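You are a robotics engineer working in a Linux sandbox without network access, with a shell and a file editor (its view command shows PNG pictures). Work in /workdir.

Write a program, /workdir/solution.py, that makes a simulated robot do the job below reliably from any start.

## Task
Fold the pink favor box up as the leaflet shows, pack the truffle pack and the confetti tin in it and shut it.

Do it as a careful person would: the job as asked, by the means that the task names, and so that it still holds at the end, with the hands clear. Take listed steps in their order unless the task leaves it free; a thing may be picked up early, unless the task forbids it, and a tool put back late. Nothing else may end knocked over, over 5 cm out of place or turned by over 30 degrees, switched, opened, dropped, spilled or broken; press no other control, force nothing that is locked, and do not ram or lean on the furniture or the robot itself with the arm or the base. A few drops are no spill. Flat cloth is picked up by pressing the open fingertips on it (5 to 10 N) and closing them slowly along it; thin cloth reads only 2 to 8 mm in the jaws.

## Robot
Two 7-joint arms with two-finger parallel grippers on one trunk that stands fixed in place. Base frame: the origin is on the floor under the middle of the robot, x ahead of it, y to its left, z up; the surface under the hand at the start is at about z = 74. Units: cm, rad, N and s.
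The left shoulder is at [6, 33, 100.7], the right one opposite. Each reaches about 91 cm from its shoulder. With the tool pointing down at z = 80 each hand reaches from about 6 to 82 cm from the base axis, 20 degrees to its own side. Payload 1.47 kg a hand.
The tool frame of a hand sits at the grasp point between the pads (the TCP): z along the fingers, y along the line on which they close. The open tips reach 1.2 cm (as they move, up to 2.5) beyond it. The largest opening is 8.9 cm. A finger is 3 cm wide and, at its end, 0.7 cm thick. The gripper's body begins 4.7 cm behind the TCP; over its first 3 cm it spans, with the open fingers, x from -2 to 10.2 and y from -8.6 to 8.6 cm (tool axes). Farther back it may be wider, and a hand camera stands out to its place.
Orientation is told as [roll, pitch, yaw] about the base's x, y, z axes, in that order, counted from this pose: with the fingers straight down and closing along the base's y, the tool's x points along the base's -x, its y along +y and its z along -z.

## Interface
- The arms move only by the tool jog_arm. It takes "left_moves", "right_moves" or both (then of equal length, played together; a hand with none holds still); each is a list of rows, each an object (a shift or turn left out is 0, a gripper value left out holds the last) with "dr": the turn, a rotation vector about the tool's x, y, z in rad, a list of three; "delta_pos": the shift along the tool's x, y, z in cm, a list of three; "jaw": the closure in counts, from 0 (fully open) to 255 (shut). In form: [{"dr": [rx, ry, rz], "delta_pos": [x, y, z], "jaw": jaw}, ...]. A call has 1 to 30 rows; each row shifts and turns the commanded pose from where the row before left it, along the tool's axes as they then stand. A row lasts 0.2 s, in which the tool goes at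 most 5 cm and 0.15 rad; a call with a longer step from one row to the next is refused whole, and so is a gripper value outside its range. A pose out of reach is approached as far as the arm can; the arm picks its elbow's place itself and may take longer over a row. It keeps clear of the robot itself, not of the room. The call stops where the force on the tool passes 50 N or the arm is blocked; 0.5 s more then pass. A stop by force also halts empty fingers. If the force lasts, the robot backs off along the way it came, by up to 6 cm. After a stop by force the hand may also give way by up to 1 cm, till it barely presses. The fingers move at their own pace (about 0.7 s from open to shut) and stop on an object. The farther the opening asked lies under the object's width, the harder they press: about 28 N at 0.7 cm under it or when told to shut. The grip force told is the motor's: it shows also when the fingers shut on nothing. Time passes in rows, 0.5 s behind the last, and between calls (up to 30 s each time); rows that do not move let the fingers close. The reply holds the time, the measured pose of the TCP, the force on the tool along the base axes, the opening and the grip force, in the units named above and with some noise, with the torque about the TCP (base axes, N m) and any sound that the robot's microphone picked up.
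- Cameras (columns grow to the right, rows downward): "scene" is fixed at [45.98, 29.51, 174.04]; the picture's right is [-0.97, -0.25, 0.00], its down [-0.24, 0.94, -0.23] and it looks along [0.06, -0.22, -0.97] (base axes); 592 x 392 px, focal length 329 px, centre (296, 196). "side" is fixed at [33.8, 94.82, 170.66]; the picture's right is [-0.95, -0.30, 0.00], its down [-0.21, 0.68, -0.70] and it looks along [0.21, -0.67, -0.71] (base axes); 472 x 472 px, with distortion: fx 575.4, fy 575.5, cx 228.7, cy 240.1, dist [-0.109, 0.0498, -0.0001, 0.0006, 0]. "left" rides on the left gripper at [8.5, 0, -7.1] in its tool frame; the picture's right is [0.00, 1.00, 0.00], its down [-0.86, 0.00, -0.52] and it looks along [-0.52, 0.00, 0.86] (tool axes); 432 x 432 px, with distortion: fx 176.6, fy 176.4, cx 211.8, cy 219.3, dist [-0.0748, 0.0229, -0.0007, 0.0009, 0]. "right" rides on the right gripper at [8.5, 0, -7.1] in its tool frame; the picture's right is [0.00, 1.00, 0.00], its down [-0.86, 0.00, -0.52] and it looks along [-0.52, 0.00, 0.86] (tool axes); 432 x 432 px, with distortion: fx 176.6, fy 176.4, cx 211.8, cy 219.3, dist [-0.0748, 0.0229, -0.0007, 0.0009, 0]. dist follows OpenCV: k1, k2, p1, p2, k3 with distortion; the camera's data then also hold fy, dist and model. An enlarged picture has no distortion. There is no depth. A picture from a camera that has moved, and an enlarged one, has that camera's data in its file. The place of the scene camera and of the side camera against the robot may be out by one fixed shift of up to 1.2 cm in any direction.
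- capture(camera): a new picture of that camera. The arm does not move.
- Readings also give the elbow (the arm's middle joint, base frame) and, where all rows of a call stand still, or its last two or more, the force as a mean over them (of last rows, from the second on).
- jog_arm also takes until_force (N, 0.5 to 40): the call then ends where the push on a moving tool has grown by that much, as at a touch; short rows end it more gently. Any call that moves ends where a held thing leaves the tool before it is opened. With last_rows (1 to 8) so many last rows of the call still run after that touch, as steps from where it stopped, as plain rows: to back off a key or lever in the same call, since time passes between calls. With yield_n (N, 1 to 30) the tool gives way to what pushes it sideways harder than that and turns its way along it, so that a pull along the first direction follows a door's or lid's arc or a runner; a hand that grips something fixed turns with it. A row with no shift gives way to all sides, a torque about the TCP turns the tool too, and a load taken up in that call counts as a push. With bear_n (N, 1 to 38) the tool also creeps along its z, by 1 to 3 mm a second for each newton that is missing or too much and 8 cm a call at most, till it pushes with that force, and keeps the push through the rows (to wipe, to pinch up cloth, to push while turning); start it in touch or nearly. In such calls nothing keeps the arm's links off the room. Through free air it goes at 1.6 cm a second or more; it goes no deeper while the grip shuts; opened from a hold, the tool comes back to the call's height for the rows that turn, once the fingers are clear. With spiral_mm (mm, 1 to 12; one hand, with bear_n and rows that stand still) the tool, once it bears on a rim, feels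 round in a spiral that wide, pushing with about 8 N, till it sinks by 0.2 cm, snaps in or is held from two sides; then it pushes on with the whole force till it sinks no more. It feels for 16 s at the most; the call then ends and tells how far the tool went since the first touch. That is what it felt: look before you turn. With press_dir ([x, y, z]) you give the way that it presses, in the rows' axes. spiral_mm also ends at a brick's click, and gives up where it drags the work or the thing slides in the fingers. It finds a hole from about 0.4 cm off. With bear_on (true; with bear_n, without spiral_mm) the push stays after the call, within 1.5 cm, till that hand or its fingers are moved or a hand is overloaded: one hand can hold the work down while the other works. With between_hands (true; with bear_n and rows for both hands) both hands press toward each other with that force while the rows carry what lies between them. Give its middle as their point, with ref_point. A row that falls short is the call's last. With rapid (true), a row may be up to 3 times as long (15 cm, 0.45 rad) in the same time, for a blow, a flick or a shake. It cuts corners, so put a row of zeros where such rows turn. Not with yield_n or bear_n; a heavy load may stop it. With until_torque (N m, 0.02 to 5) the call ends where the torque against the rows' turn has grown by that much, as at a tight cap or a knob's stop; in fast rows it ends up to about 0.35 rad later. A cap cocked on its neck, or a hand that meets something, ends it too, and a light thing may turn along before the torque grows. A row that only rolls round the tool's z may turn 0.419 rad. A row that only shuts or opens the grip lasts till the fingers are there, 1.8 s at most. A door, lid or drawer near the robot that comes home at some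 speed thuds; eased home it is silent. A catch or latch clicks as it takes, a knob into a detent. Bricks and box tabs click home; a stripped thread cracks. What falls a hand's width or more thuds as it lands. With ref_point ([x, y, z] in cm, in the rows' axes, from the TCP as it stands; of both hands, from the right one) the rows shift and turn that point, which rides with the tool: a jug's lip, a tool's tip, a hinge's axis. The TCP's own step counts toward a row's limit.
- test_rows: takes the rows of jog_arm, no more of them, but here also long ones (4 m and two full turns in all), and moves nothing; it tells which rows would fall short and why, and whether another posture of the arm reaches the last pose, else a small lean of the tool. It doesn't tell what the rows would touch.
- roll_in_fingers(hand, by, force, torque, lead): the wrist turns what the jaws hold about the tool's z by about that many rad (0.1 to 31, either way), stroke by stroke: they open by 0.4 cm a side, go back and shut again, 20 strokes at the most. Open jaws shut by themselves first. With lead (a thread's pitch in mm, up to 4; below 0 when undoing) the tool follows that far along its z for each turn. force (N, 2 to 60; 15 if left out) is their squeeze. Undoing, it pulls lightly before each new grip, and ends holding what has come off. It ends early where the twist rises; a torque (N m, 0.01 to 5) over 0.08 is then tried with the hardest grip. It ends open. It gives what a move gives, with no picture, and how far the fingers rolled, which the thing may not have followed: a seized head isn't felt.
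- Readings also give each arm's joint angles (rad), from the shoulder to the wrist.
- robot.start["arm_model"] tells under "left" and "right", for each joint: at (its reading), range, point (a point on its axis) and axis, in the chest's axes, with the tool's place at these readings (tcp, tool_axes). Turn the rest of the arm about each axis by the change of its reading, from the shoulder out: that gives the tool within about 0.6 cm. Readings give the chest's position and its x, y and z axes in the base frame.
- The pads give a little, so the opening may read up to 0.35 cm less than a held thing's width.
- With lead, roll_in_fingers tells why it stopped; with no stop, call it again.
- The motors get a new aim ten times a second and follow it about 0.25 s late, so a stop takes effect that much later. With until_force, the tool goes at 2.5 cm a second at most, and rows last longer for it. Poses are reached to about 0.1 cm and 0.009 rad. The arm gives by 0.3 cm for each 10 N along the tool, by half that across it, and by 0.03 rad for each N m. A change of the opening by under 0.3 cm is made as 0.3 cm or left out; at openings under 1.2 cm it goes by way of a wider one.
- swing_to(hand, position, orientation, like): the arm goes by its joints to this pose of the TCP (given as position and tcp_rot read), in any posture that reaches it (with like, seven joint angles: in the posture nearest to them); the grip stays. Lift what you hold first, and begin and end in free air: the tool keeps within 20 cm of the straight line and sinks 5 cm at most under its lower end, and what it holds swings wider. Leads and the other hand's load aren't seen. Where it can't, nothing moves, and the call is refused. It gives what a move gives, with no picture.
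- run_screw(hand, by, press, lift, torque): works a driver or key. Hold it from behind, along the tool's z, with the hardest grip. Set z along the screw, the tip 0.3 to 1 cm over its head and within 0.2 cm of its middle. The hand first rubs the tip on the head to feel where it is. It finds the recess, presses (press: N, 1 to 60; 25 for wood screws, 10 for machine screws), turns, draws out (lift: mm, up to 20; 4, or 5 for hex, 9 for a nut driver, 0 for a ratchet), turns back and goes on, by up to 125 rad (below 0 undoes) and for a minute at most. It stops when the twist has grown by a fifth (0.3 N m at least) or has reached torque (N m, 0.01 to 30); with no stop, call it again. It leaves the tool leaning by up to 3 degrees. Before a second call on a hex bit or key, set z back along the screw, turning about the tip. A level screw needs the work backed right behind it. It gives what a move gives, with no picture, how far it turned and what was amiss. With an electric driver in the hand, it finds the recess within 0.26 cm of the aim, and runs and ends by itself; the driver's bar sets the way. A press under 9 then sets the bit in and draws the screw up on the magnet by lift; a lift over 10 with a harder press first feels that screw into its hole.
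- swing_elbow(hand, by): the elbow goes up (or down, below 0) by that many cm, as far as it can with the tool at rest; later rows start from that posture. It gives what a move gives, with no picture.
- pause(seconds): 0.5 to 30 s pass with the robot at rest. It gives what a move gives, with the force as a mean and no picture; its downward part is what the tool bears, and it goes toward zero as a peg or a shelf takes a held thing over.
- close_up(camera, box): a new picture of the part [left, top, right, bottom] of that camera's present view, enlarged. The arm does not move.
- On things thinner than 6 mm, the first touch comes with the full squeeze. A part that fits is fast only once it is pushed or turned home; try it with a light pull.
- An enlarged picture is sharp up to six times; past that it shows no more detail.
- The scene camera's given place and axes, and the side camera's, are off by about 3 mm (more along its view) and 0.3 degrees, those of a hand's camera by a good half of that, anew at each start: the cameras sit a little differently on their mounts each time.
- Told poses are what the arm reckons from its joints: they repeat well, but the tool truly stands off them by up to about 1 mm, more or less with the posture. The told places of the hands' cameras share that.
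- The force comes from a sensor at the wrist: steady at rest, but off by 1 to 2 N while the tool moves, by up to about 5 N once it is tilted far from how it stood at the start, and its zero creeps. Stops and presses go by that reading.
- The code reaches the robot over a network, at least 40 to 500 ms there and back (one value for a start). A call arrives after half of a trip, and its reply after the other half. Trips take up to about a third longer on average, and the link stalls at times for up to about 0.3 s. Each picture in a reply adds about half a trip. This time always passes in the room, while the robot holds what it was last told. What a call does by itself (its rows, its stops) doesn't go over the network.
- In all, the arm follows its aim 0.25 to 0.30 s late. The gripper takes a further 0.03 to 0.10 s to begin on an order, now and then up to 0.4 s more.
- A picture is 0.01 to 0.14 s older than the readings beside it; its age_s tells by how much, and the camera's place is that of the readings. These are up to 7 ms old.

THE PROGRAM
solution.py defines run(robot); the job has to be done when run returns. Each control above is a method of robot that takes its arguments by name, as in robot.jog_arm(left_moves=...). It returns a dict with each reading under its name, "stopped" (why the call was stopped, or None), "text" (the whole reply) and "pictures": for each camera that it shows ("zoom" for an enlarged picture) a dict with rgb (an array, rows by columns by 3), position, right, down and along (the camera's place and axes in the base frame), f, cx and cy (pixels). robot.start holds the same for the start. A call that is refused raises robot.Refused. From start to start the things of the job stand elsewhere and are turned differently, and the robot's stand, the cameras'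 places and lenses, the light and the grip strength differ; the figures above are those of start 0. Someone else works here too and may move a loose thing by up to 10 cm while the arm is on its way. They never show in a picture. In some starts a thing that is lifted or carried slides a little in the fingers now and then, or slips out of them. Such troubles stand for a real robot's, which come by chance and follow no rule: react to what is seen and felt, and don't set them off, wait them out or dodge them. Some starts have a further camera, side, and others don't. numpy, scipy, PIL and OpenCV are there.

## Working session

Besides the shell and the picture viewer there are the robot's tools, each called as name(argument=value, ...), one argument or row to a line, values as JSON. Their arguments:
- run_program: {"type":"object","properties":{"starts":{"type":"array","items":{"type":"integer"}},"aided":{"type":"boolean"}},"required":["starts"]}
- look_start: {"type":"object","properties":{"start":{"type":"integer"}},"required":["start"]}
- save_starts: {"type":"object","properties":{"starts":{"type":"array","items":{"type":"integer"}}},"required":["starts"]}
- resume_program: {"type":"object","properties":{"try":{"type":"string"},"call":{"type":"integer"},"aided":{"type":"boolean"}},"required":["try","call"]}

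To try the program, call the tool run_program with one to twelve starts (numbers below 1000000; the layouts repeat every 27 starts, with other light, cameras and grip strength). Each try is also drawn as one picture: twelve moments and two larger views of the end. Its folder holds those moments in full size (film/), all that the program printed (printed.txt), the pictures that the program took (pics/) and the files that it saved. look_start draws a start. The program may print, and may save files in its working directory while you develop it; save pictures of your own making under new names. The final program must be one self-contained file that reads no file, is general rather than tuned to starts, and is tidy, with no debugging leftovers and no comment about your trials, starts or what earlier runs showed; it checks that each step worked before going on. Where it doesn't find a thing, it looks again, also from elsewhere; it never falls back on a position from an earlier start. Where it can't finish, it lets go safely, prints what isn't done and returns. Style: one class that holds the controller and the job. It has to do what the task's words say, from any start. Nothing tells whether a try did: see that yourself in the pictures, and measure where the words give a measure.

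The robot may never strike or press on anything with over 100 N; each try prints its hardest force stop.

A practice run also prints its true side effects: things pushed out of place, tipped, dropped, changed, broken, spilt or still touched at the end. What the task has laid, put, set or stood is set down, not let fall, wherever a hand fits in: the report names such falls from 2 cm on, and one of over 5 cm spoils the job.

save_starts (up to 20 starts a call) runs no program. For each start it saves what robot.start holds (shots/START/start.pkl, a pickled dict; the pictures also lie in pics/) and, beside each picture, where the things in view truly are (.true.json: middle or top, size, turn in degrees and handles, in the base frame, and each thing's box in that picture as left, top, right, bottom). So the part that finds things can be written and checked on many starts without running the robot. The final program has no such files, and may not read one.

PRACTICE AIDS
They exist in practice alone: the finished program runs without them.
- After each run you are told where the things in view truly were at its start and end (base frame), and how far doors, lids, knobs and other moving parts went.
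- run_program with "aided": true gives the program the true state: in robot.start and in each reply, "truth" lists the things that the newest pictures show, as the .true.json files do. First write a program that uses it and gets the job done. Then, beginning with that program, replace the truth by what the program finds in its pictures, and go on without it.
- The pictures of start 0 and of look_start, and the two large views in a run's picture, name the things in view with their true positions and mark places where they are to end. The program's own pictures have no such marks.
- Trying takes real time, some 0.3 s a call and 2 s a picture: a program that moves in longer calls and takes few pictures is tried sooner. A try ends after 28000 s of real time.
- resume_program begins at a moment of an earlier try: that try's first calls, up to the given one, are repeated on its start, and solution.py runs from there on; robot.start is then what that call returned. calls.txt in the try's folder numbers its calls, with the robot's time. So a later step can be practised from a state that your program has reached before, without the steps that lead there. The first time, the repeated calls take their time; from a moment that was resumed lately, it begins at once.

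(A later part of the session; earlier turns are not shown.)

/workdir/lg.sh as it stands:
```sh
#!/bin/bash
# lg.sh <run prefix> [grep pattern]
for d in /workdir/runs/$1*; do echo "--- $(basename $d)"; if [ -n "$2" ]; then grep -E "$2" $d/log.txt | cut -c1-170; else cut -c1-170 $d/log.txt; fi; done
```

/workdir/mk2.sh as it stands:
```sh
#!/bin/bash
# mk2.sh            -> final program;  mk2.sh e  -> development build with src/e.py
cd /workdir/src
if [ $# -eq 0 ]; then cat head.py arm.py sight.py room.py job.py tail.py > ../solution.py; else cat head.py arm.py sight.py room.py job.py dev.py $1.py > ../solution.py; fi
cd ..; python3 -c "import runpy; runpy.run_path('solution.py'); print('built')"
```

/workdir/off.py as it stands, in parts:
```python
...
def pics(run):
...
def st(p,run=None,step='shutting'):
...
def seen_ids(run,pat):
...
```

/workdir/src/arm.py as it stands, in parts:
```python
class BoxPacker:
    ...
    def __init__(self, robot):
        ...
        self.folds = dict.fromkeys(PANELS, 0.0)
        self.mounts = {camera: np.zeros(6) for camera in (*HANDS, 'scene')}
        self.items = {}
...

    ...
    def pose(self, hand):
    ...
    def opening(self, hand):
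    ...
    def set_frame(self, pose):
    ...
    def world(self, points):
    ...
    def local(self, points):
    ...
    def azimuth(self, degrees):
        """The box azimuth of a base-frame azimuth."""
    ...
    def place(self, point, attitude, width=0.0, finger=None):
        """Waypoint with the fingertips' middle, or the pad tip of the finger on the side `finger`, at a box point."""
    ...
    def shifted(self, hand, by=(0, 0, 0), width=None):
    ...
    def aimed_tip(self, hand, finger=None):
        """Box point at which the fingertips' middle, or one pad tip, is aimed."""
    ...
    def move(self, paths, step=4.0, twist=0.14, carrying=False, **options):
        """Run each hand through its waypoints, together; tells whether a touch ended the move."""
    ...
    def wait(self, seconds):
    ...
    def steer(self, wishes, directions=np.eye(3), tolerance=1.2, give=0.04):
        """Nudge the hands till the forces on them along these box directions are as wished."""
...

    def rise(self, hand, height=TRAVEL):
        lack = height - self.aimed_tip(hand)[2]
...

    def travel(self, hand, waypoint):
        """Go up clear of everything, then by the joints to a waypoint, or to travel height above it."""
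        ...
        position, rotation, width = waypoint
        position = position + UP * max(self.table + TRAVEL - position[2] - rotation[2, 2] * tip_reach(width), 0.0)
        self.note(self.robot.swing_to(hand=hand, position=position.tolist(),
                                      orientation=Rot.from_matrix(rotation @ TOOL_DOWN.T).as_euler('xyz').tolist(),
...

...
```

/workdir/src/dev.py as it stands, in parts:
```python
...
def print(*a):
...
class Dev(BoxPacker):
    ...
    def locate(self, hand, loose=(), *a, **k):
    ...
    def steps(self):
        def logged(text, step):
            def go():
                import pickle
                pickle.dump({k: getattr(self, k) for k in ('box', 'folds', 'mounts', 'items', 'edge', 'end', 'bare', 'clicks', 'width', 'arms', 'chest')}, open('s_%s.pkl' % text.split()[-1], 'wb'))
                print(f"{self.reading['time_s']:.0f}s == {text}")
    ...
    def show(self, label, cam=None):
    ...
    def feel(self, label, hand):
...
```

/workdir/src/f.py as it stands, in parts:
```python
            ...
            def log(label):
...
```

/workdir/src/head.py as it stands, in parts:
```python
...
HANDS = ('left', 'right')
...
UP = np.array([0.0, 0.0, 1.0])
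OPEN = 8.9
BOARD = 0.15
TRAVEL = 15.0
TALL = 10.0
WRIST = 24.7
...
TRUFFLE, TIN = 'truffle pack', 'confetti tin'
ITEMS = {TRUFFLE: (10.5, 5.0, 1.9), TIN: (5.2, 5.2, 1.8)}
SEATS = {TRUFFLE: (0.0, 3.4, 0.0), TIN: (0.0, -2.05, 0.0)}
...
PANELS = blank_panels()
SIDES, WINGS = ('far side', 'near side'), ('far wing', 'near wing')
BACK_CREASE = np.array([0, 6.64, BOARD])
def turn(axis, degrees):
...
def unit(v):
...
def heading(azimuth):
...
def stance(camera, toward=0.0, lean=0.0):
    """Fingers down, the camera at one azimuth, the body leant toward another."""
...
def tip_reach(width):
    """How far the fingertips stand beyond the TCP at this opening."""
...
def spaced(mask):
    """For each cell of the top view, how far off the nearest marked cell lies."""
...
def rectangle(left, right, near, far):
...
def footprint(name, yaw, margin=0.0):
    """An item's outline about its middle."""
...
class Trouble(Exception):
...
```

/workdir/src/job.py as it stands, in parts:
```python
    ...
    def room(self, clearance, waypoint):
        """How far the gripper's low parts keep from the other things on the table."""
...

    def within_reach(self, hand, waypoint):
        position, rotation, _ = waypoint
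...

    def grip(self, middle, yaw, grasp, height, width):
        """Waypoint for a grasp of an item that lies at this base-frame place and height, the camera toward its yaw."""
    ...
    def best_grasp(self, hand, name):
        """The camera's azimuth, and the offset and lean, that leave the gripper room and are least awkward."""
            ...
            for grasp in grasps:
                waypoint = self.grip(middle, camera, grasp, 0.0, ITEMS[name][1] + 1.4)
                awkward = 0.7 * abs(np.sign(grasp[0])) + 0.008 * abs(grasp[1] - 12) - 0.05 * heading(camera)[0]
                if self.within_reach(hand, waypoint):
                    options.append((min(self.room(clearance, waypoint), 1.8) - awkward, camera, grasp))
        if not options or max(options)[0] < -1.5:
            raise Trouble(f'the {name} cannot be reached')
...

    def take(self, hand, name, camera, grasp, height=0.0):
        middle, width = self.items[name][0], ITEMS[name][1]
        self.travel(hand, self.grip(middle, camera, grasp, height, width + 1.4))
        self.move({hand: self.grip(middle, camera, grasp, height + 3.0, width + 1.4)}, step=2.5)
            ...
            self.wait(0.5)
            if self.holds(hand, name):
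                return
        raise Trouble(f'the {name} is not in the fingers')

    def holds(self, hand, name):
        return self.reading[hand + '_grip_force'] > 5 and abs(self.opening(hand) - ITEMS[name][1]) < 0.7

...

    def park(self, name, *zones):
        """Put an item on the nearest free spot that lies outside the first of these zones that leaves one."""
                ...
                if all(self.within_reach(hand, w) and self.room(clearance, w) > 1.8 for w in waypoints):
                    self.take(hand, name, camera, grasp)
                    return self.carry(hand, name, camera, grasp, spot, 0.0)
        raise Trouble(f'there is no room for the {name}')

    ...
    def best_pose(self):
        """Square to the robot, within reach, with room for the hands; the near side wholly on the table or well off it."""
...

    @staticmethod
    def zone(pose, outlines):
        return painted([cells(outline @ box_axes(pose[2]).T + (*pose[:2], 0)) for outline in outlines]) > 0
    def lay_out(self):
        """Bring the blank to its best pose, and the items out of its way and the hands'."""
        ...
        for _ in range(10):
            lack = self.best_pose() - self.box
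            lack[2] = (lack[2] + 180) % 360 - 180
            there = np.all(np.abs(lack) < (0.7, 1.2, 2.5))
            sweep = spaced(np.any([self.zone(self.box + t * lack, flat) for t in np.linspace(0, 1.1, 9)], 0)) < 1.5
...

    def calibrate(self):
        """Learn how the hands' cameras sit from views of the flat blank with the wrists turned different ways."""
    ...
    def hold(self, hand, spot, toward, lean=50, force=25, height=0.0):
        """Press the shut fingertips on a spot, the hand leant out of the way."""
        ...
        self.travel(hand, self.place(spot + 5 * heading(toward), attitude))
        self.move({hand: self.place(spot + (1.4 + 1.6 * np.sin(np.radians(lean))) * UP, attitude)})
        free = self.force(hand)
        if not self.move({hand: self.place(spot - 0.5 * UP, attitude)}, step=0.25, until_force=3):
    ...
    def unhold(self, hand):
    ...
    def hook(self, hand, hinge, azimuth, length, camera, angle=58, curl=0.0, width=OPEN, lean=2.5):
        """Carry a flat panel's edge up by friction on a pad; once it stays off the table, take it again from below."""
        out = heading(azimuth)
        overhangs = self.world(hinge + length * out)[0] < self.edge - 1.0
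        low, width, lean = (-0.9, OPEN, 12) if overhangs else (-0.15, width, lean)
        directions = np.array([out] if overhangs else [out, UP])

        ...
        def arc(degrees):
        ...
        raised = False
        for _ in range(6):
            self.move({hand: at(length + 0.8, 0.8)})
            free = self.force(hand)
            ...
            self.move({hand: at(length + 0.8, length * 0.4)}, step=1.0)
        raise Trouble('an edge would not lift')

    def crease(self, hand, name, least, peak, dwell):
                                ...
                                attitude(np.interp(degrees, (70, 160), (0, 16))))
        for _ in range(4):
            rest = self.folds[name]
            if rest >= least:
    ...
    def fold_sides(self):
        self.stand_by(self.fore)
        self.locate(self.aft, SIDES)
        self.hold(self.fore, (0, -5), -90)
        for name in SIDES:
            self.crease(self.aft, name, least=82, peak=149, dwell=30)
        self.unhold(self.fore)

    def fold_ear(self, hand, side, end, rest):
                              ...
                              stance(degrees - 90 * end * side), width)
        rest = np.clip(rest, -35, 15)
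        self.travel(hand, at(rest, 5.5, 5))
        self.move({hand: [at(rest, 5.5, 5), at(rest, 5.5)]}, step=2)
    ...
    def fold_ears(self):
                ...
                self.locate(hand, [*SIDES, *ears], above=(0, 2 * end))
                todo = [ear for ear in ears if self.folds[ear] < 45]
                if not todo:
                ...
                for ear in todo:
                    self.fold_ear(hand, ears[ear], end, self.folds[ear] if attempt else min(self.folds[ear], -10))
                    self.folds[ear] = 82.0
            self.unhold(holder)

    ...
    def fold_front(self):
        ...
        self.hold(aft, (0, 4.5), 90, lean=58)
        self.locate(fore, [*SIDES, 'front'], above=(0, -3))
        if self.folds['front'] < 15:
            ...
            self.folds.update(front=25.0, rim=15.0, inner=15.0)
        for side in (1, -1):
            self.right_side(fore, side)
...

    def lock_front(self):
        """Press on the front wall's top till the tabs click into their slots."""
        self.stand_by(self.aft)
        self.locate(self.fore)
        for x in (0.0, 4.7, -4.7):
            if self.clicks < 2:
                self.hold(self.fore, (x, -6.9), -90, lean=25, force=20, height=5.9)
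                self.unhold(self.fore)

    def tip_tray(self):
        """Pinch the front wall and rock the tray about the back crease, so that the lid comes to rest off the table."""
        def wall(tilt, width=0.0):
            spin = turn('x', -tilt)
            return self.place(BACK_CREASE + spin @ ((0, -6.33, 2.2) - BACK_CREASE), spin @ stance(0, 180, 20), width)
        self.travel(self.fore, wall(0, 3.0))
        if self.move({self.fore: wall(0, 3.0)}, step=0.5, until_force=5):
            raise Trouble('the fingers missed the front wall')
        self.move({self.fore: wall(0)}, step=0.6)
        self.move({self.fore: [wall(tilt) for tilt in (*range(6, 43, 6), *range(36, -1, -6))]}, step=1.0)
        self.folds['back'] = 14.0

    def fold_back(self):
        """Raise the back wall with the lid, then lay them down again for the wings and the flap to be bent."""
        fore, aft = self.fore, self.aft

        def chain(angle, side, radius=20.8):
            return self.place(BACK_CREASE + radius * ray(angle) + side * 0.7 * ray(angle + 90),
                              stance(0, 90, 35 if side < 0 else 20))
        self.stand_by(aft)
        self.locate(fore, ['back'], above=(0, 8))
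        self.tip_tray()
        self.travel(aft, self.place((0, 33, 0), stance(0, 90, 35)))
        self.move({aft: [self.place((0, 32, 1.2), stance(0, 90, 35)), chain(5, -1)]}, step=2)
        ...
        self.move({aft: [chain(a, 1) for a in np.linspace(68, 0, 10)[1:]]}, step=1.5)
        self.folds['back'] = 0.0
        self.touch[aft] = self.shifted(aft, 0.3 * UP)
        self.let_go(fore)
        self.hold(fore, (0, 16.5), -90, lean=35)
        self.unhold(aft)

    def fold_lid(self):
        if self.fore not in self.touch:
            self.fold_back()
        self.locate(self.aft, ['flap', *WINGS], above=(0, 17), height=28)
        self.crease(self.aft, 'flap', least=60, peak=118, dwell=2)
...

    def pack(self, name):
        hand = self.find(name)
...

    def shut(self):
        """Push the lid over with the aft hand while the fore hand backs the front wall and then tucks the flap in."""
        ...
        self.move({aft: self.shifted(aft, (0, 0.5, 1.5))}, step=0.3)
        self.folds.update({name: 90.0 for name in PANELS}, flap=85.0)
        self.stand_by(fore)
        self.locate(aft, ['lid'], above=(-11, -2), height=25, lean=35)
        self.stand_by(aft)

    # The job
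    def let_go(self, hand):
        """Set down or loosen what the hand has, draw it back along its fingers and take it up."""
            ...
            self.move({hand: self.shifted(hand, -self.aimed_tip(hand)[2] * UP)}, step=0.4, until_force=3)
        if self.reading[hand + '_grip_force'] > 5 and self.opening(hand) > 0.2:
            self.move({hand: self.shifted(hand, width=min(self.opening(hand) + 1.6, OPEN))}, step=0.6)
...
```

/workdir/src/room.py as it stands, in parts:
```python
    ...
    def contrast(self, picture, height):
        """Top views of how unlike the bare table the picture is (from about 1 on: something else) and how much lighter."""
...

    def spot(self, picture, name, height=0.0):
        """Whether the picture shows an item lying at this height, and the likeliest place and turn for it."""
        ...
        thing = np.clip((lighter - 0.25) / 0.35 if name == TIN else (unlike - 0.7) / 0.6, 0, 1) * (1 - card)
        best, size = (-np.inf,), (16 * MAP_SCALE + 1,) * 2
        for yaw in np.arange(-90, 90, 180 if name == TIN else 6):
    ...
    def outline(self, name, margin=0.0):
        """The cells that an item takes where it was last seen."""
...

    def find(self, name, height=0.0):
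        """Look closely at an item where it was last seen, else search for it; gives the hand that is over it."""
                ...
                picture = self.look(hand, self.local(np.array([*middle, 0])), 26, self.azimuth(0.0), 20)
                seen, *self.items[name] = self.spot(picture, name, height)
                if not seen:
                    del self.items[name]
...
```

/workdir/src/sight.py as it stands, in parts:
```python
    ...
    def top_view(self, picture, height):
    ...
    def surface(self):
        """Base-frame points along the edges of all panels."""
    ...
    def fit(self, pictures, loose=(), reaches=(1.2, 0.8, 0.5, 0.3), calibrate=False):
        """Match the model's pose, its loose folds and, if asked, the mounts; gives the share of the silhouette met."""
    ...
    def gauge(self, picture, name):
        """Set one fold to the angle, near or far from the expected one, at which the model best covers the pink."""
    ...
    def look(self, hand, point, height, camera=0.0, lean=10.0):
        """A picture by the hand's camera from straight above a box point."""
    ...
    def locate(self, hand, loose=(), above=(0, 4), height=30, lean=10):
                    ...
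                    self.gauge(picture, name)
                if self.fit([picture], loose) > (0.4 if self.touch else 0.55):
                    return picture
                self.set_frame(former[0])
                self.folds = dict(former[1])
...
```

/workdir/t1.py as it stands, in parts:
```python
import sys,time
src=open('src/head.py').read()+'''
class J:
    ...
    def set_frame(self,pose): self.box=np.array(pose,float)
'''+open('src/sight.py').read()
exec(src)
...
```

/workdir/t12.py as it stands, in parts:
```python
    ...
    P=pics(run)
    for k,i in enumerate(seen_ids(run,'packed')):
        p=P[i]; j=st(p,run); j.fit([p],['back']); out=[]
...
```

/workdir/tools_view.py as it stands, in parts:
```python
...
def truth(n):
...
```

```bash
cd /workdir; cp -r src src_053; python3 - <<'E'
def sub(path, pairs):
    s=open(path).read()
    for old,new in pairs:
        if isinstance(old,tuple):
            a=s.index(old[0]); b=s.index(old[1],a); s=s[:a]+new+s[b:]
        else:
            assert s.count(old)==1,(s.count(old),old); s=s.replace(old,new)
    open(path,'w').write(s)
open('edit.py','w').write('''def sub(path, pairs):
    s=open(path).read()
    for old,new in pairs:
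        if isinstance(old,tuple):
            a=s.index(old[0]); b=s.index(old[1],a) if old[1] else len(s); s=s[:a]+new+s[b:]
        else:
            assert s.count(old)==1,(s.count(old),old); s=s.replace(old,new)
    open(path,'w').write(s)
''')
sub('src/arm.py',[
("        self.mounts = {","        self.bent = set()\n        self.mounts = {"),
(("    def rise(self","    def travel(self"),'''    def travel_height(self):
        return max(TRAVEL, self.surface()[:, 2].max() - self.table + 3)

    def rise(self, hand):
        lack = self.travel_height() - self.aimed_tip(hand)[2]
        if lack > 1.0:
            self.move({hand: self.shifted(hand, lack * UP)})

'''),
("        position = position + UP * max(self.table + TRAVEL - position[2] - rotation[2, 2] * tip_reach(width), 0.0)\n",
 "        tips = position[2] + rotation[2, 2] * tip_reach(width) - self.table\n        position = position + UP * max(self.travel_height() - tips, 0.0)\n"),
])
sub('src/sight.py',[
("""                if self.fit([picture], loose) > (0.4 if self.touch else 0.55):
                    return picture
""","""                if self.fit([picture], loose) > (0.45 if self.touch else 0.55):
                    if self.touch and np.linalg.norm((self.box - former[0]) * (1, 1, 0.25)) > 2.5:
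                        raise Trouble('the box has moved')
                    return picture
"""),
])
sub('src/room.py',[
(("    def spot(self","        best, size ="),'''    def ground(self, middle):
        """How high the box's floor or open lid lies under a base-frame place; 0 beside them."""
        x, y, _ = self.local(np.array([*middle, 0]))
        rise = max(y - BACK_CREASE[1], 0) * np.tan(np.radians(np.clip(self.folds['back'], 0, 40)))
        return 2 * BOARD + rise if abs(x) < 8.5 and -6.5 < y < 24 else 0.0

    def spot(self, picture, name, height=0.0):
        """Whether the picture shows an item lying at this height, and the likeliest place and turn for it."""
        top = height + ITEMS[name][2]
        rgb = np.nan_to_num(self.top_view(picture, top))
        r, g, b = np.moveaxis(rgb / (rgb.sum(-1, keepdims=True) + 45), -1, 0)
        shade, redness = self.shade(picture, top), r - g - np.abs(b - g) / 2
        unlike, lighter = np.nan_to_num(self.contrast(picture, top))
        thing = np.clip((lighter - 0.25) / 0.35 if name == TIN else (unlike - 0.7) / 0.6, 0, 1)
        thing *= 1 - (spaced(shade) < 1) * np.clip(redness / 0.02, 0, 1)
        inside = (spaced(~shade) > 0.7) & rgb.any(-1)
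        if height and inside.any():
            thing[inside] = np.clip(2.5 - redness[inside] / np.median(redness[inside]) / 0.3, 0, 1)
'''),
("    def find(self, name, height=0.0):","    def find(self, name):"),
("self.spot(picture, name, height)\n                if not seen:","self.spot(picture, name, self.ground(middle))\n                if not seen:"),
])
E
sed -i 's/^    p=P\[-1\].*$//' t12.py; sed -i "s/for k,i in enumerate(seen_ids(run,'packed')):/for k,i in enumerate(seen_ids(run,'\\\\n   packed')):/" t12.py; python3 t12.py
```

```text
053_start0 0 tru 1.11 [-0.04  3.44] -2 con 1.00 [-2.58  3.46] -1
053_start0 1 tru 1.11 [-0.04  3.34] -2 con 1.14 [ 0.01 -1.8 ] 87
053_start6 0 tru 1.06 [-0.03  3.45] -2 con 0.99 [-2.64  3.43] 3
053_start6 1 tru 1.00 [-0.1  3.4] -3 con 1.22 [ 0.13 -2.06] -88
053_start9 0 tru 1.02 [-0.22  3.42] 2 con 0.92 [-2.74  3.41] 5
053_start9 1 tru 0.95 [-0.21  3.37] 2 con 1.19 [ 0.13 -1.96] -85
053_start12 0 tru 1.12 [-0.09  3.35] 0 con 1.08 [-8.11 37.94] -74
053_start12 1 tru 1.05 [-0.04  3.25] 0 con 1.14 [ 0.02 -1.7 ] -88
053_start21 0 tru 1.03 [-0.1   3.51] 2 con 0.94 [-2.63  3.52] 4
053_start21 1 tru 0.99 [-0.12  3.38] 2 con 1.20 [-0.05 -1.96] -83
```

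View /workdir/tmp/a.png

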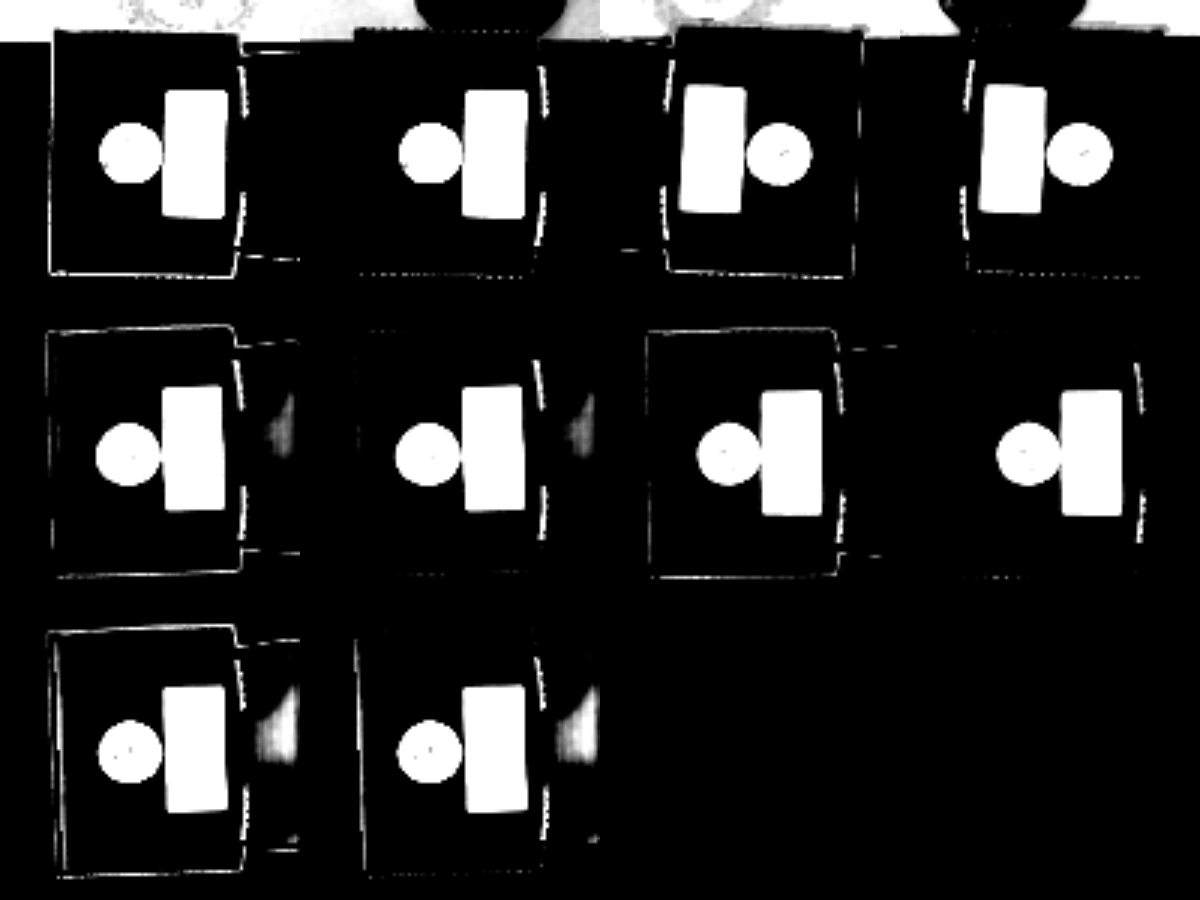

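```bash
cd /workdir; cat > t13.py <<'E'
from off import *
for run in ('053_start0','053_start6','053_start9','053_start12','053_start21'):
    P=pics(run); i=seen_ids(run,'\n   packed')[1]
    p=P[i]; j=st(p,run); j.fit([p],['back']); out=[]
    rgb=np.nan_to_num(j.top_view(p,2.1)); r,g,b=np.moveaxis(rgb/(rgb.sum(-1,keepdims=True)+45),-1,0); L=rgb.sum(-1)
    ins=spaced(~j.shade(p,2.1))>0.7
    ref=np.median((g-b)[ins]); rl=np.median(L[ins])
    for n in ITEMS:
        j.items[n]=list(j.spot(p,n,0.3)[1:]); m=j.outline(n,-0.3)
        out.append(f"{n[:3]} gb {np.percentile((g-b)[m]-ref,(10,50,90))*100} L {np.percentile(L[m]/rl,(10,50,90))}")
    print(run[9:],f'{ref*100:.1f}',*out)
E
python3 t13.py
```

```text
0 -2.4 tru gb [-8.46 -3.68  0.78] L [0.62 0.84 1.44] con gb [1.94 2.97 6.07] L [1.19 1.47 1.58]
6 -1.3 tru gb [-6.82 -1.14  0.82] L [0.67 1.06 1.6 ] con gb [1.92 2.81 5.36] L [1.45 1.66 1.74]
9 0.3 tru gb [-4.98 -1.    0.44] L [0.68 0.99 1.37] con gb [1.05 2.57 4.82] L [1.13 1.33 1.42]
12 -0.8 tru gb [-7.15 -3.55  0.24] L [0.61 0.77 1.36] con gb [1.36 2.5  5.07] L [1.21 1.45 1.59]
21 -0.6 tru gb [-4.94 -1.42  0.57] L [0.7  0.99 1.35] con gb [0.64 1.73 5.43] L [1.13 1.3  1.35]
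```

```bash
cd /workdir; python3 - <<'E'
from edit import sub
sub('src/head.py',[
("BOARD = 0.15\n","BOARD = 0.15\nFLOOR = 2 * BOARD\n"),
])
sub('src/room.py',[
("return 2 * BOARD + rise","return FLOOR + rise"),
("""            thing[inside] = np.clip(2.5 - redness[inside] / np.median(redness[inside]) / 0.3, 0, 1)
""","""            thing[inside] = np.clip(2.5 - redness[inside] / np.median(redness[inside]) / 0.3, 0, 1)
            if name == TIN:
                thing[inside] *= np.clip(((g - b)[inside] - np.median((g - b)[inside]) - 0.003) / 0.008, 0, 1)
"""),
])
sub('src/job.py',[
("    def within_reach(",'''    def overlap(self, waypoint):
        """How far the box's edges reach into the space that the fingers take on their way to a waypoint."""
        position, rotation, width = waypoint
        x, y, z = ((self.surface() - position) @ rotation).T
        depth = np.minimum(tip_reach(width) - z, 4.5)
        return np.minimum(width / 2 + 1 + 0.7 * depth - np.abs(y), 2.4 - np.abs(x))[depth > 0.6].max(initial=0.0)

    def within_reach('''),
("""                waypoint = self.grip(middle, camera, grasp, 0.0, ITEMS[name][1] + 1.4)
""","""                waypoint = self.grip(middle, camera, grasp, self.ground(middle), ITEMS[name][1] + 1.4)
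"""),
("""                    options.append((min(self.room(clearance, waypoint), 1.8) - awkward, camera, grasp))
""","""                    room = min(self.room(clearance, waypoint), 1.8 - self.overlap(waypoint))
                    options.append((room - awkward, camera, grasp))
"""),
("""    def take(self, hand, name, camera, grasp, height=0.0):
        middle, width = self.items[name][0], ITEMS[name][1]
""","""    def take(self, hand, name, camera, grasp):
        middle, width = self.items[name][0], ITEMS[name][1]
        height = self.ground(middle)
"""),
("""            if self.holds(hand, name):
                return
        raise""","""            if self.holds(hand, name, 3.5):
                return
        raise"""),
(("    def holds(self","    def park("),'''    def holds(self, hand, name, force=1.5):
        return self.reading[hand + '_grip_force'] > force and abs(self.opening(hand) - ITEMS[name][1]) < 0.7

    def carry(self, hand, name, camera, grasp, middle, yaw):
        """Take the held item to a place, no higher than need be, and set it down unless something stands there."""
        width, start, height = self.width[hand], self.items[name][0], self.ground(middle)
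        yaw = camera + (yaw - camera + 180) % 360 - 180
        way = list(zip(np.linspace(start, middle, 12), np.linspace(camera, yaw, 12)))
        clearance = self.clearance()
        rooms = [self.room(clearance, self.grip(*place, grasp, 1.0, width)) for place in way]
        others = [np.c_[self.items[other][0][None], self.table + 2] for other in self.items if other != name]
        points = np.concatenate([self.surface(), *others])
        beside = np.min([np.linalg.norm(points[:, :2] - place, axis=1) for place, _ in way], 0) < 9
        lift = points[beside, 2].max(initial=self.table) - self.table + 1.2
        lift = max(lift, TALL * (min(rooms) < min(rooms[0], 1) - 0.2))
        try:
            self.move({hand: self.grip(start, camera, grasp, lift, width)}, step=1.0, carrying=True)
            self.move({hand: [self.grip(*place, grasp, lift, width) for place in way]}, step=2.5, carrying=True)
        finally:
            self.items[name][0] = self.world(self.aimed_tip(hand))[:2]
        if not self.holds(hand, name):
            raise Trouble(f'the {name} has slipped')
        self.items[name] = [np.array(middle), yaw]
        self.move({hand: self.grip(middle, yaw, grasp, height - 0.5, width)}, step=0.4, carrying=True, until_force=3)
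        if self.aimed_tip(hand)[2] > height + 4:
            return False
        self.move({hand: self.shifted(hand, width=ITEMS[name][1] + 1.0)}, step=0.3)
        self.wait(0.5)
        self.move({hand: self.shifted(hand, 2.5 * UP)}, step=1.0)
        self.rise(hand)
        return True

    def bring(self, hand, name, camera, grasp, middle, yaw):
        """Take an item and set it down at a place; if that is blocked, put it back."""
        self.take(hand, name, camera, grasp)
        start = self.items[name][0]
        if not self.carry(hand, name, camera, grasp, middle, yaw):
            self.carry(hand, name, self.items[name][1], grasp, start, camera)
            raise Trouble(f'the place for the {name} is blocked')

'''),
("""                    self.take(hand, name, camera, grasp)
                    return self.carry(hand, name, camera, grasp, spot, 0.0)
""","""                    return self.bring(hand, name, camera, grasp, spot, 0.0)
"""),
("""    @staticmethod
    def zone(""",'''    def lack(self):
        """The shift and turn that would bring the blank to its best pose."""
        lack = self.best_pose() - self.box
        return np.array([*lack[:2], (lack[2] + 180) % 360 - 180])

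    @staticmethod
    def zone('''),
("""            lack = self.best_pose() - self.box
            lack[2] = (lack[2] + 180) % 360 - 180
            there""","""            lack = self.lack()
            there"""),
("""        self.move({hand: self.place(spot + (1.4 + 1.6 * np.sin(np.radians(lean))) * UP, attitude)})
""","""        self.move({hand: self.place(spot + 9 * UP + 2.5 * heading(toward), attitude)})
        if self.move({hand: self.place(spot + (1.4 + 1.6 * np.sin(np.radians(lean))) * UP, attitude)}, until_force=9):
            raise Trouble('something is in the way of the fingers')
"""),
("""        \"\"\"Carry a flat panel's edge up by friction on a pad; once it stays off the table, take it again from below.\"\"\"
""","""        \"\"\"Carry a flat panel's edge up by friction on a pad; once it stays off the table, take it again from below.

        Where the pad feels no edge, the panel may stand ajar already: the finger then sweeps up from under it.\"\"\"
"""),
("        low, width, lean = (-0.9, OPEN, 12) if overhangs else (-0.15, width, lean)\n",
 "        low, lean = (-0.9, np.degrees(np.arcsin(1.85 / width))) if overhangs else (-0.15, lean)\n"),
("        for _ in range(6):\n            self.move({hand: at(length + 0.8, 0.8)})","        for _ in range(4):\n            self.move({hand: at(length + 0.8, 0.8)})"),
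("""        raise Trouble('an edge would not lift')
""","""        start = (length - 0.5) * out + 0.45 * UP
        self.move({hand: [at(length + 0.8, 0.45), *(arc(a) for a in np.linspace(0, angle, 12))]}, step=0.5)
        return at
"""),
("""        self.locate(self.aft, SIDES)
        self.hold(self.fore, (0, -5), -90)
""","""        self.locate(self.aft, SIDES)
        if max(self.folds.values()) < 15 and np.any(np.abs(self.lack()) > (1.5, 3.0, 6.0)):
            self.lay_out()
        self.hold(self.fore, (0, -5), -90)
        self.locate(self.aft, SIDES)
"""),
("todo = [ear for ear in ears if self.folds[ear] < 45]","todo = [ear for ear in ears if ear not in self.bent or self.folds[ear] < 45]"),
("""self.folds[ear] if attempt else min(self.folds[ear], -10))
                    self.folds[ear] = 82.0
""","""min(self.folds[ear], 15 if ear in self.bent else -10))
                    self.folds[ear] = 82.0
                    self.bent.add(ear)
"""),
("        rest = np.clip(rest, -35, 15)\n","        rest = max(rest, -35)\n"),
(("        self.locate(fore, [*SIDES, 'front']","        for side in (1, -1):"),'''        for attempt in range(4):
            self.locate(fore, [*SIDES, 'front', 'inner'], above=(0, -3))
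            if self.folds['front'] > 15:
                break
            if attempt == 3:
                raise Trouble('the front wall does not lift')
            at = self.hook(fore, np.array([0, -6.67, 0]), -90, 11.78, 0, angle=50, curl=0.7)
            self.move({fore: [at(5.0, 8.8), at(2.5, 9.3), at(0.8, 9.3)]}, step=0.8)
            self.move({fore: [at(5.0, 9.0), at(10.5, 7)]}, step=2)
            self.folds.update(front=25.0, rim=15.0, inner=15.0)
'''),
(("    def lock_front","    def fold_back"),'''    def lock_front(self):
        """Press on the front wall's top till the tabs click into their slots, and pinch it again where they don't."""
        self.stand_by(self.aft)
        for x, force in ((0.0, 20), (4.7, 25), (-4.7, 25)):
            self.locate(self.fore)
            self.hold(self.fore, (x, -6.9), -90, lean=25, force=force, height=5.9)
            self.unhold(self.fore)
            if self.clicks >= 2:
                return
        self.rock_tray(0)
        raise Trouble('the tabs have not clicked')

    def rock_tray(self, degrees):
        """Pinch the front wall and rock the tray about the back crease, so that the lid comes to rest off the table."""
        def wall(tilt, width=0.0):
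            spin = turn('x', -tilt)
            return self.place(BACK_CREASE + spin @ ((0, -6.33, 2.2) - BACK_CREASE), spin @ stance(0, 180, 20), width)
        self.travel(self.fore, wall(0, 3.0))
        if self.move({self.fore: wall(0, 3.0)}, step=0.5, until_force=5):
            raise Trouble('the fingers missed the front wall')
        self.move({self.fore: wall(0)}, step=0.6)
        if self.opening(self.fore) < 0.3:
            raise Trouble('the fingers missed the front wall')
        self.move({self.fore: [wall(degrees * t) for t in 1 - np.abs(np.linspace(-1, 1, 15))]}, step=1.0)
        self.folds['back'] = max(self.folds['back'], degrees / 3)

'''),
("""        self.stand_by(aft)
        self.locate(fore, ['back'], above=(0, 8))
        self.tip_tray()
""","""        self.rock_tray(42)
"""),
("""        self.folds['back'] = 0.0
        self.touch[aft] = self.shifted(aft, 0.3 * UP)
        self.let_go(fore)
        self.hold(fore, (0, 16.5), -90, lean=35)
        self.unhold(aft)
""","""        self.folds['back'] = 0.0
        self.bent.add('back')
        self.touch[aft] = self.shifted(aft, 0.3 * UP)
        self.let_go(fore)
"""),
("""        if self.fore not in self.touch:
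            self.fold_back()
""","""        self.stand_by(self.aft)
        self.locate(self.fore, ['back'], above=(0, 8))
        if 'back' not in self.bent:
            self.fold_back()
        self.hold(self.fore, (0, 16.5), -90, lean=35)
        self.folds['back'] = 0.0
        self.let_go(self.aft)
"""),
("        self.tip_tray()\n        self.let_go","        self.rock_tray(42)\n        self.let_go"),
(("    def pack(self","    def shut("),'''    def in_tray(self, name):
        return np.all(np.abs(self.local(np.array([*self.items[name][0], 0]))[:2]) < (8.0, 6.3))

    def pack(self, name):
        hand = self.find(name)
        if not self.in_tray(name):
            if self.best_grasp(hand, name)[1][0]:
                self.park(name, spaced(self.zone(self.box, [rectangle(-9, 9, -7, 28)])) < 7)
            self.locate(hand, ['back'], above=(0, 6))
            hand = self.find(name)
            yaw = self.box[2] + 90 * self.mirror - 90 - (name == TIN) * (90 if hand == 'left' else -90)
            self.bring(hand, name, *self.best_grasp(hand, name), self.world(SEATS[name])[:2], yaw)
        for _ in range(3):
            seen, *self.items[name] = self.spot(self.locate(hand, ['back'], above=(0, 2)), name, FLOOR)
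            if not (seen and self.in_tray(name)):
                raise Trouble(f'the {name} is not in the box')
            middle, yaw = self.items[name]
            x, y, _ = self.local(footprint(name, yaw) + (*middle, 0)).T
            if np.abs(x).max() < 7.4 and y.max() < 6.6 and y.min() > (-5.15 if name == TIN else 0.1):
                return
            self.slide(hand, name)

    def slide(self, hand, name):
        """Slide an item that lies in the tray to its seat under the fingertips."""
        middle, yaw = self.items[name]
        middle, width = self.local(np.array([*middle, self.table])), 3.0 * (name == TRUFFLE)
        yaw = (self.azimuth(yaw) + 90) % 180 - 90 if name == TRUFFLE else 0.0
        offset = ITEMS[name][2] * UP - unit(middle) * (name == TIN)
        camera = -90 if hand == self.aft else 90

        def at(t, height):
            return self.place(middle + t * (SEATS[name] - middle) + offset + height * UP,
                              stance(camera + yaw * (1 - t)), width)
        self.travel(hand, at(0, 0))
        self.move({hand: at(0, 6.0)})
        free = self.force(hand)
        self.move({hand: at(0, 0)}, step=0.3, until_force=2)
        self.steer({hand: free + 4 * UP})
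        height = self.aimed_tip(hand)[2] - offset[2]
        self.move({hand: [at(t, height) for t in np.linspace(0, 1, 6)[1:]]}, step=0.4)
        self.move({hand: at(1, height + 1.0)}, step=0.3)
        self.rise(hand)

'''),
("""        self.folds.update({name: 90.0 for name in PANELS}, flap=85.0)
        self.stand_by(fore)
        self.locate(aft, ['lid'], above=(-11, -2), height=25, lean=35)
        self.stand_by(aft)
""","""        self.folds.update(back=50.0, lid=45.0)
        self.stand_by(fore)
        if not self.is_shut(aft):
            raise Trouble('the lid has not stayed shut')
        self.stand_by(aft)

    def is_shut(self, hand):
        pictures = [self.look(hand, (-13, y), 29, lean=35) for y in (5, -3)]
        former = self.box, dict(self.folds)
        self.folds.update({name: 90.0 for name in PANELS}, back=85.0, lid=95.0, flap=85.0)
        self.fit(pictures, reaches=(2.0, 1.2, 0.8))
        if self.fit(pictures, ['back', 'lid']) > 0.65 and self.folds['back'] + self.folds['lid'] > 173:
            return True
        self.set_frame(former[0])
        self.folds = former[1]
        return False
"""),
("if self.reading[hand + '_grip_force'] > 5 and self.opening(hand) > 0.2:","if self.reading[hand + '_grip_force'] > 1.5 and self.opening(hand) > 0.2:"),
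])
sub('src/dev.py',[
("'clicks', 'width', 'arms', 'chest')}","'clicks', 'width', 'arms', 'chest', 'bent')}"),
("    def calibrate(self):",'''    def is_shut(self, hand):
        r = super().is_shut(hand)
        self.show(f"shut? {r} {self.met:.2f} B={self.folds['back']:.0f} L={self.folds['lid']:.0f}")
        return r

    def spot(self, picture, name, height=0.0):
        r = super().spot(picture, name, height)
        if height:
            t = self.truth.get(name, {})
            print(f"   spot {name[:3]} h {height:.1f} {r[0]} at {self.local(np.array([*r[1], 74]))[:2]} {r[2]:.0f} true {self.local(np.array(t.get('centre', (0, 0, 0))))} {t.get('yaw')} tilt {t.get('tilt')}")
        return r

    def restore(self, blob):
        import pickle, zlib, base64
        state = pickle.loads(zlib.decompress(base64.b64decode(blob)))
        self.__dict__.update(state)
        self.set_frame(self.box)

    def calibrate(self):'''),
])
E
cat > res.py <<'E'
# res.py <run> <step word>: writes src/state.py, prints the call to resume from
import sys,glob,pickle,zlib,base64,re,numpy as np
d=glob.glob(f'/workdir/runs/{sys.argv[1]}*')[0]; s=pickle.load(open(f'{d}/s_{sys.argv[2]}.pkl','rb'))
t=[float(l.split('s ==')[0]) for l in open(d+'/log.txt') if ' == ' in l and l.split()[-1]==sys.argv[2]][-1]
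calls=[(int(l.split()[0]),float(l.split()[1])) for l in open(d+'/calls.txt') if l[0].isdigit()]
print(d.split('/')[-1],[c for c in calls if abs(c[1]-t)<0.7])
open('/workdir/src/state.py','w').write('\nSTATE = %r\n'%base64.b64encode(zlib.compress(pickle.dumps(s,2))).decode())
E
sed -i 's/job.py dev.py \$1.py/job.py dev.py state.py $1.py/' mk2.sh; python3 res.py 053_start0 pack; python3 res.py 053_start4 flap; python3 t12.py
```

```text
053_start0 [(455, 874.8)]
053_start4 [(671, 1159.4)]
053_start0 0 tru 1.11 [-0.04  3.44] -2 con 0.43 [-28.21 -40.54] 42
053_start0 1 tru 1.11 [-0.04  3.34] -2 con 1.33 [ 0.01 -1.95] -89
053_start6 0 tru 1.06 [-0.03  3.45] -2 con 0.44 [  2.09 -27.21] -29
053_start6 1 tru 1.00 [-0.1  3.4] -3 con 1.30 [ 0.14 -2.11] -84
053_start9 0 tru 1.02 [-0.22  3.42] 2 con 0.38 [-27.35  -6.8 ] 82
053_start9 1 tru 0.95 [-0.21  3.37] 2 con 1.31 [ 0.13 -2.08] -77
053_start12 0 tru 1.12 [-0.09  3.35] 0 con 1.08 [-8.11 37.94] -74
053_start12 1 tru 1.05 [-0.04  3.25] 0 con 1.33 [ 0.02 -1.89] -76
053_start21 0 tru 1.03 [-0.1   3.51] 2 con 0.85 [13.23 28.61] -30
053_start21 1 tru 0.99 [-0.12  3.38] 2 con 1.20 [-0.03 -2.11] -79
```

```bash
cd /workdir; python3 res.py 053_start0 pack; cat > src/g.py <<'E'


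class Test(Dev):
    spoil = True

    def bring(self, hand, name, camera, grasp, middle, yaw):
        if self.ground(middle):
            middle = self.world((0.7, 1.8, 0) if name == TRUFFLE else (-0.8, -3.0, 0))[:2]
            yaw += 14 * (name == TRUFFLE)
        return super().bring(hand, name, camera, grasp, middle, yaw)

    def move(self, paths, step=4.0, *a, **k):
        if self.spoil and self.stage == 'shut' and step == 2 and self.fore in paths:
            self.spoil = False
            self.folds.update(back=50.0, lid=45.0)
            self.let_go(self.aft); self.let_go(self.fore)
            self.stand_by(self.fore)
            self.is_shut(self.aft)
            raise Trouble('spoiled')
        return super().move(paths, step, *a, **k)

    stage = ''

    def shut(self):
        self.stage = 'shut'
        super().shut()


def run(robot):
    j = Test(robot); j.restore(STATE); j.part = slice(6, None); j.run()
E
./mk2.sh g
```

```text
053_start0 [(455, 874.8)]
built
```

resume_program(
  try="053_start0",
  call=455,
  aided=true,
)

```text
start 0: the program ran to its end; ended at 1203 s after 178 calls; force stops 0; side effects: none; picture: runs/055_start0/film.png
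truly, at the start (base frame, cm): pink favor box middle [58.6, 1.9, 74.1], turned -19.0 degrees; truffle pack middle [52.3, -26.4, 74.9], turned -20.0 degrees; pink favor box inside top [58.6, 2.0, 74.3], turned -19.0 degrees; confetti tin middle [61.2, 38.0, 74.9], turned -32.0 degrees; pink favor box inner wall middle [53.4, -13.1, 74.1], turned to -0.0 degrees (shut 90.0, open 0.0); pink favor box left front ear middle [44.7, -3.1, 74.1], turned to -0.0 degrees (shut 90.0, open 0.0); pink favor box wall top middle [54.4, -10.1, 74.1], turned to -0.0 degrees (shut 90.0, open 0.0); pink favor box front wall middle [55.4, -7.1, 74.1], turned to -0.0 degrees (shut 90.0, open 0.0); pink favor box left back ear middle [50.7, 14.4, 74.1], turned to 0.0 degrees (shut 90.0, open 0.0); pink favor box left side middle [47.7, 5.7, 74.1], turned to -0.0 degrees (shut 90.0, open 0.0); pink favor box left lid wing middle [55.0, 23.0, 74.1], turned to 0.0 degrees (shut 90.0, open 0.0); pink favor box right front ear middle [66.4, -10.6, 74.1], turned to -0.0 degrees (shut 90.0, open 0.0); coupe glass middle [59.0, -36.7, 78.4], turned -90.0 degrees; pink favor box back wall middle [61.7, 10.9, 74.1], turned to -0.0 degrees (shut 90.0, open 0.0); pink favor box lid middle [64.6, 19.4, 74.1], turned to -0.0 degrees (shut 90.0, open 0.0); pink favor box right side middle [69.4, -1.9, 74.1], turned to -0.0 degrees (shut 90.0, open 0.0)
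truly, at the end (base frame, cm): pink favor box middle [52.8, -0.2, 74.1], turned -4.0 degrees; truffle pack middle [53.6, 1.6, 75.2], turned 9.0 degrees; pink favor box inside top [52.8, 0.0, 74.3], turned -4.0 degrees; confetti tin middle [52.8, -3.2, 76.2], turned -129.0 degrees; coupe glass middle [51.0, -53.3, 78.4], turned -90.0 degrees; coupe glass middle [56.5, -46.5, 78.4], turned -90.0 degrees; coupe glass middle [59.0, -36.7, 78.4], turned -90.0 degrees
truly, parts that move: pink favor box inner wall turns from 90 (shut) to 0 (open) degrees: -0 at the start, -0 to 108.6 on the way, 98.5 at the end; pink favor box left front ear turns from 90 (shut) to 0 (open) degrees: -0 at the start, -27.9 to 144.2 on the way, 89.6 at the end; pink favor box wall top turns from 90 (shut) to 0 (open) degrees: -0 at the start, -0.1 to 96.9 on the way, 80.6 at the end; pink favor box front wall turns from 90 (shut) to 0 (open) degrees: -0 at the start, -0 to 91 on the way, 89.6 at the end; pink favor box left back ear turns from 90 (shut) to 0 (open) degrees: 0 at the start, -27.9 to 144.7 on the way, 89.5 at the end; pink favor box left side turns from 90 (shut) to 0 (open) degrees: -0 at the start, -0.1 to 146.8 on the way, 88.8 at the end; pink favor box left lid wing turns from 90 (shut) to 0 (open) degrees: 0 at the start, 0 to 158.1 on the way, 93.2 at the end; pink favor box right front ear turns from 90 (shut) to 0 (open) degrees: -0 at the start, -27.9 to 142.4 on the way, 89.6 at the end
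Trouble: spoiled
The box is folded, packed and shut.
```

```bash
cd /workdir; ./lg.sh 055
```

```text
--- 055_start0
875s == packing the truffle pack
884s see#1 0.94 B=18: bw=18 fw=90 iw=99 lbe=82 lfe=90 llw=94 ls=89 lf=65 rbe=82 rfe=90 rlw=93 rs=89 wt=81 err [ 0.02 -0.12 -0.19] tilt 0
   take tru at [ 52.25 -26.42] true [52.3, -26.4, 74.9] cam -20 (0.0, 15)
923s see#4 0.93 B=18:  err [-0.03 -0.15 -0.2 ] tilt 0
   spot tru h 0.3 True at [0.64 1.82] 13 true [0.59 1.76 1.2 ] 13.0 tilt 0
947s see#5 0.91 B=18:  err [-0.03 -0.13  0.05] tilt 0
   spot tru h 0.3 True at [0.63 1.85] 13 true [0.67 1.85 1.2 ] 12.0 tilt 0
970s see#6 0.92 B=18:  err [-0.05 -0.18  0.31] tilt 0
   spot tru h 0.3 True at [0.59 1.99] 11 true [0.66 2.01 1.2 ] 11.0 tilt 0
989s == packing the confetti tin
999s see#8 0.96 B=17:  err [ 0.05 -0.15 -0.23] tilt 0
   take con at [61.24 37.84] true [61.2, 38.0, 74.9] cam 0 (0.0, 15)
1040s see#11 0.93 B=18:  err [ 0.05 -0.12 -0.24] tilt 0
   spot con h 0.3 True at [-0.72 -3.19] 0 true [-0.78 -3.03  2.2 ] -128.0 tilt 27
1059s see#12 0.92 B=18:  err [ 0.07 -0.12 -0.22] tilt 0
   spot con h 0.3 True at [ 0.16 -2.82] 0 true [ 0.07 -2.58  2.2 ] -129.0 tilt 28
1077s see#13 0.93 B=18:  err [ 0.08 -0.21 -0.25] tilt 0
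   spot con h 0.3 True at [ 0.26 -3.05] 0 true [ 0.19 -2.98  2.1 ] -128.0 tilt 25
1092s == shutting
1101s see#14 0.91 B=22 L=-7:  err [-0.01 -0.3  -0.26] tilt 0
1137s shut? True 0.71 B=91 L=87: bw=44 lbe=85 ld=26 rbe=85 err [ 0.07 -0.32 -0.74] tilt 0
Trouble: spoiled
1137s == shutting
1146s see#17 0.84 B=37 L=33:  err [-0.03 -0.29 -0.52] tilt 0
1199s shut? True 0.88 B=83 L=92: bw=88 lbe=90 ld=88 lf=91 rbe=90 err [ 0.13 -0.21  0.1 ] tilt 0
The box is folded, packed and shut.
```

```bash
cd /workdir; python3 - <<'E'
from edit import sub
sub('src/job.py',[
("""        self.fit(pictures, reaches=(2.0, 1.2, 0.8))
        if self.fit(pictures, ['back', 'lid']) > 0.65""","""        self.fit(pictures, reaches=(2.0, 1.2, 0.8))
        for name in ('back', 'lid'):
            self.gauge(pictures[0], name)
        if self.fit(pictures, ['back', 'lid']) > 0.65"""),
])
E
cat > t14.py <<'E'
from off import *
P=pics('055')
for a in (15,18):
    ps=P[a:a+2]; j=st(ps[0]); j.look=lambda *a,it=iter(ps),**k: next(it); f=j.fit
    def fit(*a,**k):
        r=f(*a,**k); print(round(r,2),j.folds['back'],j.folds['lid']); return r
    j.fit=fit; print(j.is_shut('left'))
E
python3 t14.py; grep -n "" runs/055_start0/calls.txt | awk -F'[: ]' '$3>915 && $3<925'
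cat > src/g.py <<'E'


def run(robot):
    j = Dev(robot); j.restore(STATE); hand = 'right'; j.width = {h: j.opening(h) for h in HANDS}
    for force, lean, goal in ((5, 0, (0, 1.5, 0)), (9, 0, (0, 1.5, 0)), (5, 15, (0, -1.5, 0)), (9, 15, (0, -1.5, 0))):
        _, middle, yaw = j.spot(j.locate(hand, ['back'], above=(0, 2)), TRUFFLE, FLOOR); print('box', j.box)
        middle = j.local(np.array([*middle, 74]))
        def at(t, h):
            return j.place(middle + t * np.array(goal) + (1.9 + h + 1.6 * np.sin(np.radians(lean))) * UP, stance(90, -90, lean), 3.0)
        j.travel(hand, at(0, 0)); j.move({hand: at(0, 6)}); free = j.force(hand)
        j.move({hand: at(0, -0.3)}, step=0.3, until_force=2); j.feel('touch', hand)
        j.steer({hand: free + force * UP}, tolerance=0.8); j.feel('press', hand)
        for _ in range(3):
            j.move({hand: j.shifted(hand, np.array(goal) / 3)}, step=0.3); j.feel('go', hand)
        j.move({hand: j.shifted(hand, UP)}, step=0.3); j.rise(hand)
    j.spot(j.locate(hand, ['back'], above=(0, 2)), TRUFFLE, FLOOR); print('box', j.box)
E
./mk2.sh g
```

```text
0.69 85.0 95.0
0.78 20.433437733512996 50.45390587896633
False
0.89 85.0 95.0
0.89 83.271391283496 90.87626969616687
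True
477:477 915.8 s jog_arm
478:478 917.0 s pause
479:479 918.3 s jog_arm
480:480 919.6 s jog_arm
481:481 920.9 s swing_to
482:482 922.2 s jog_arm
483:483 923.4 s pause
484:484 923.5 s capture
built
```

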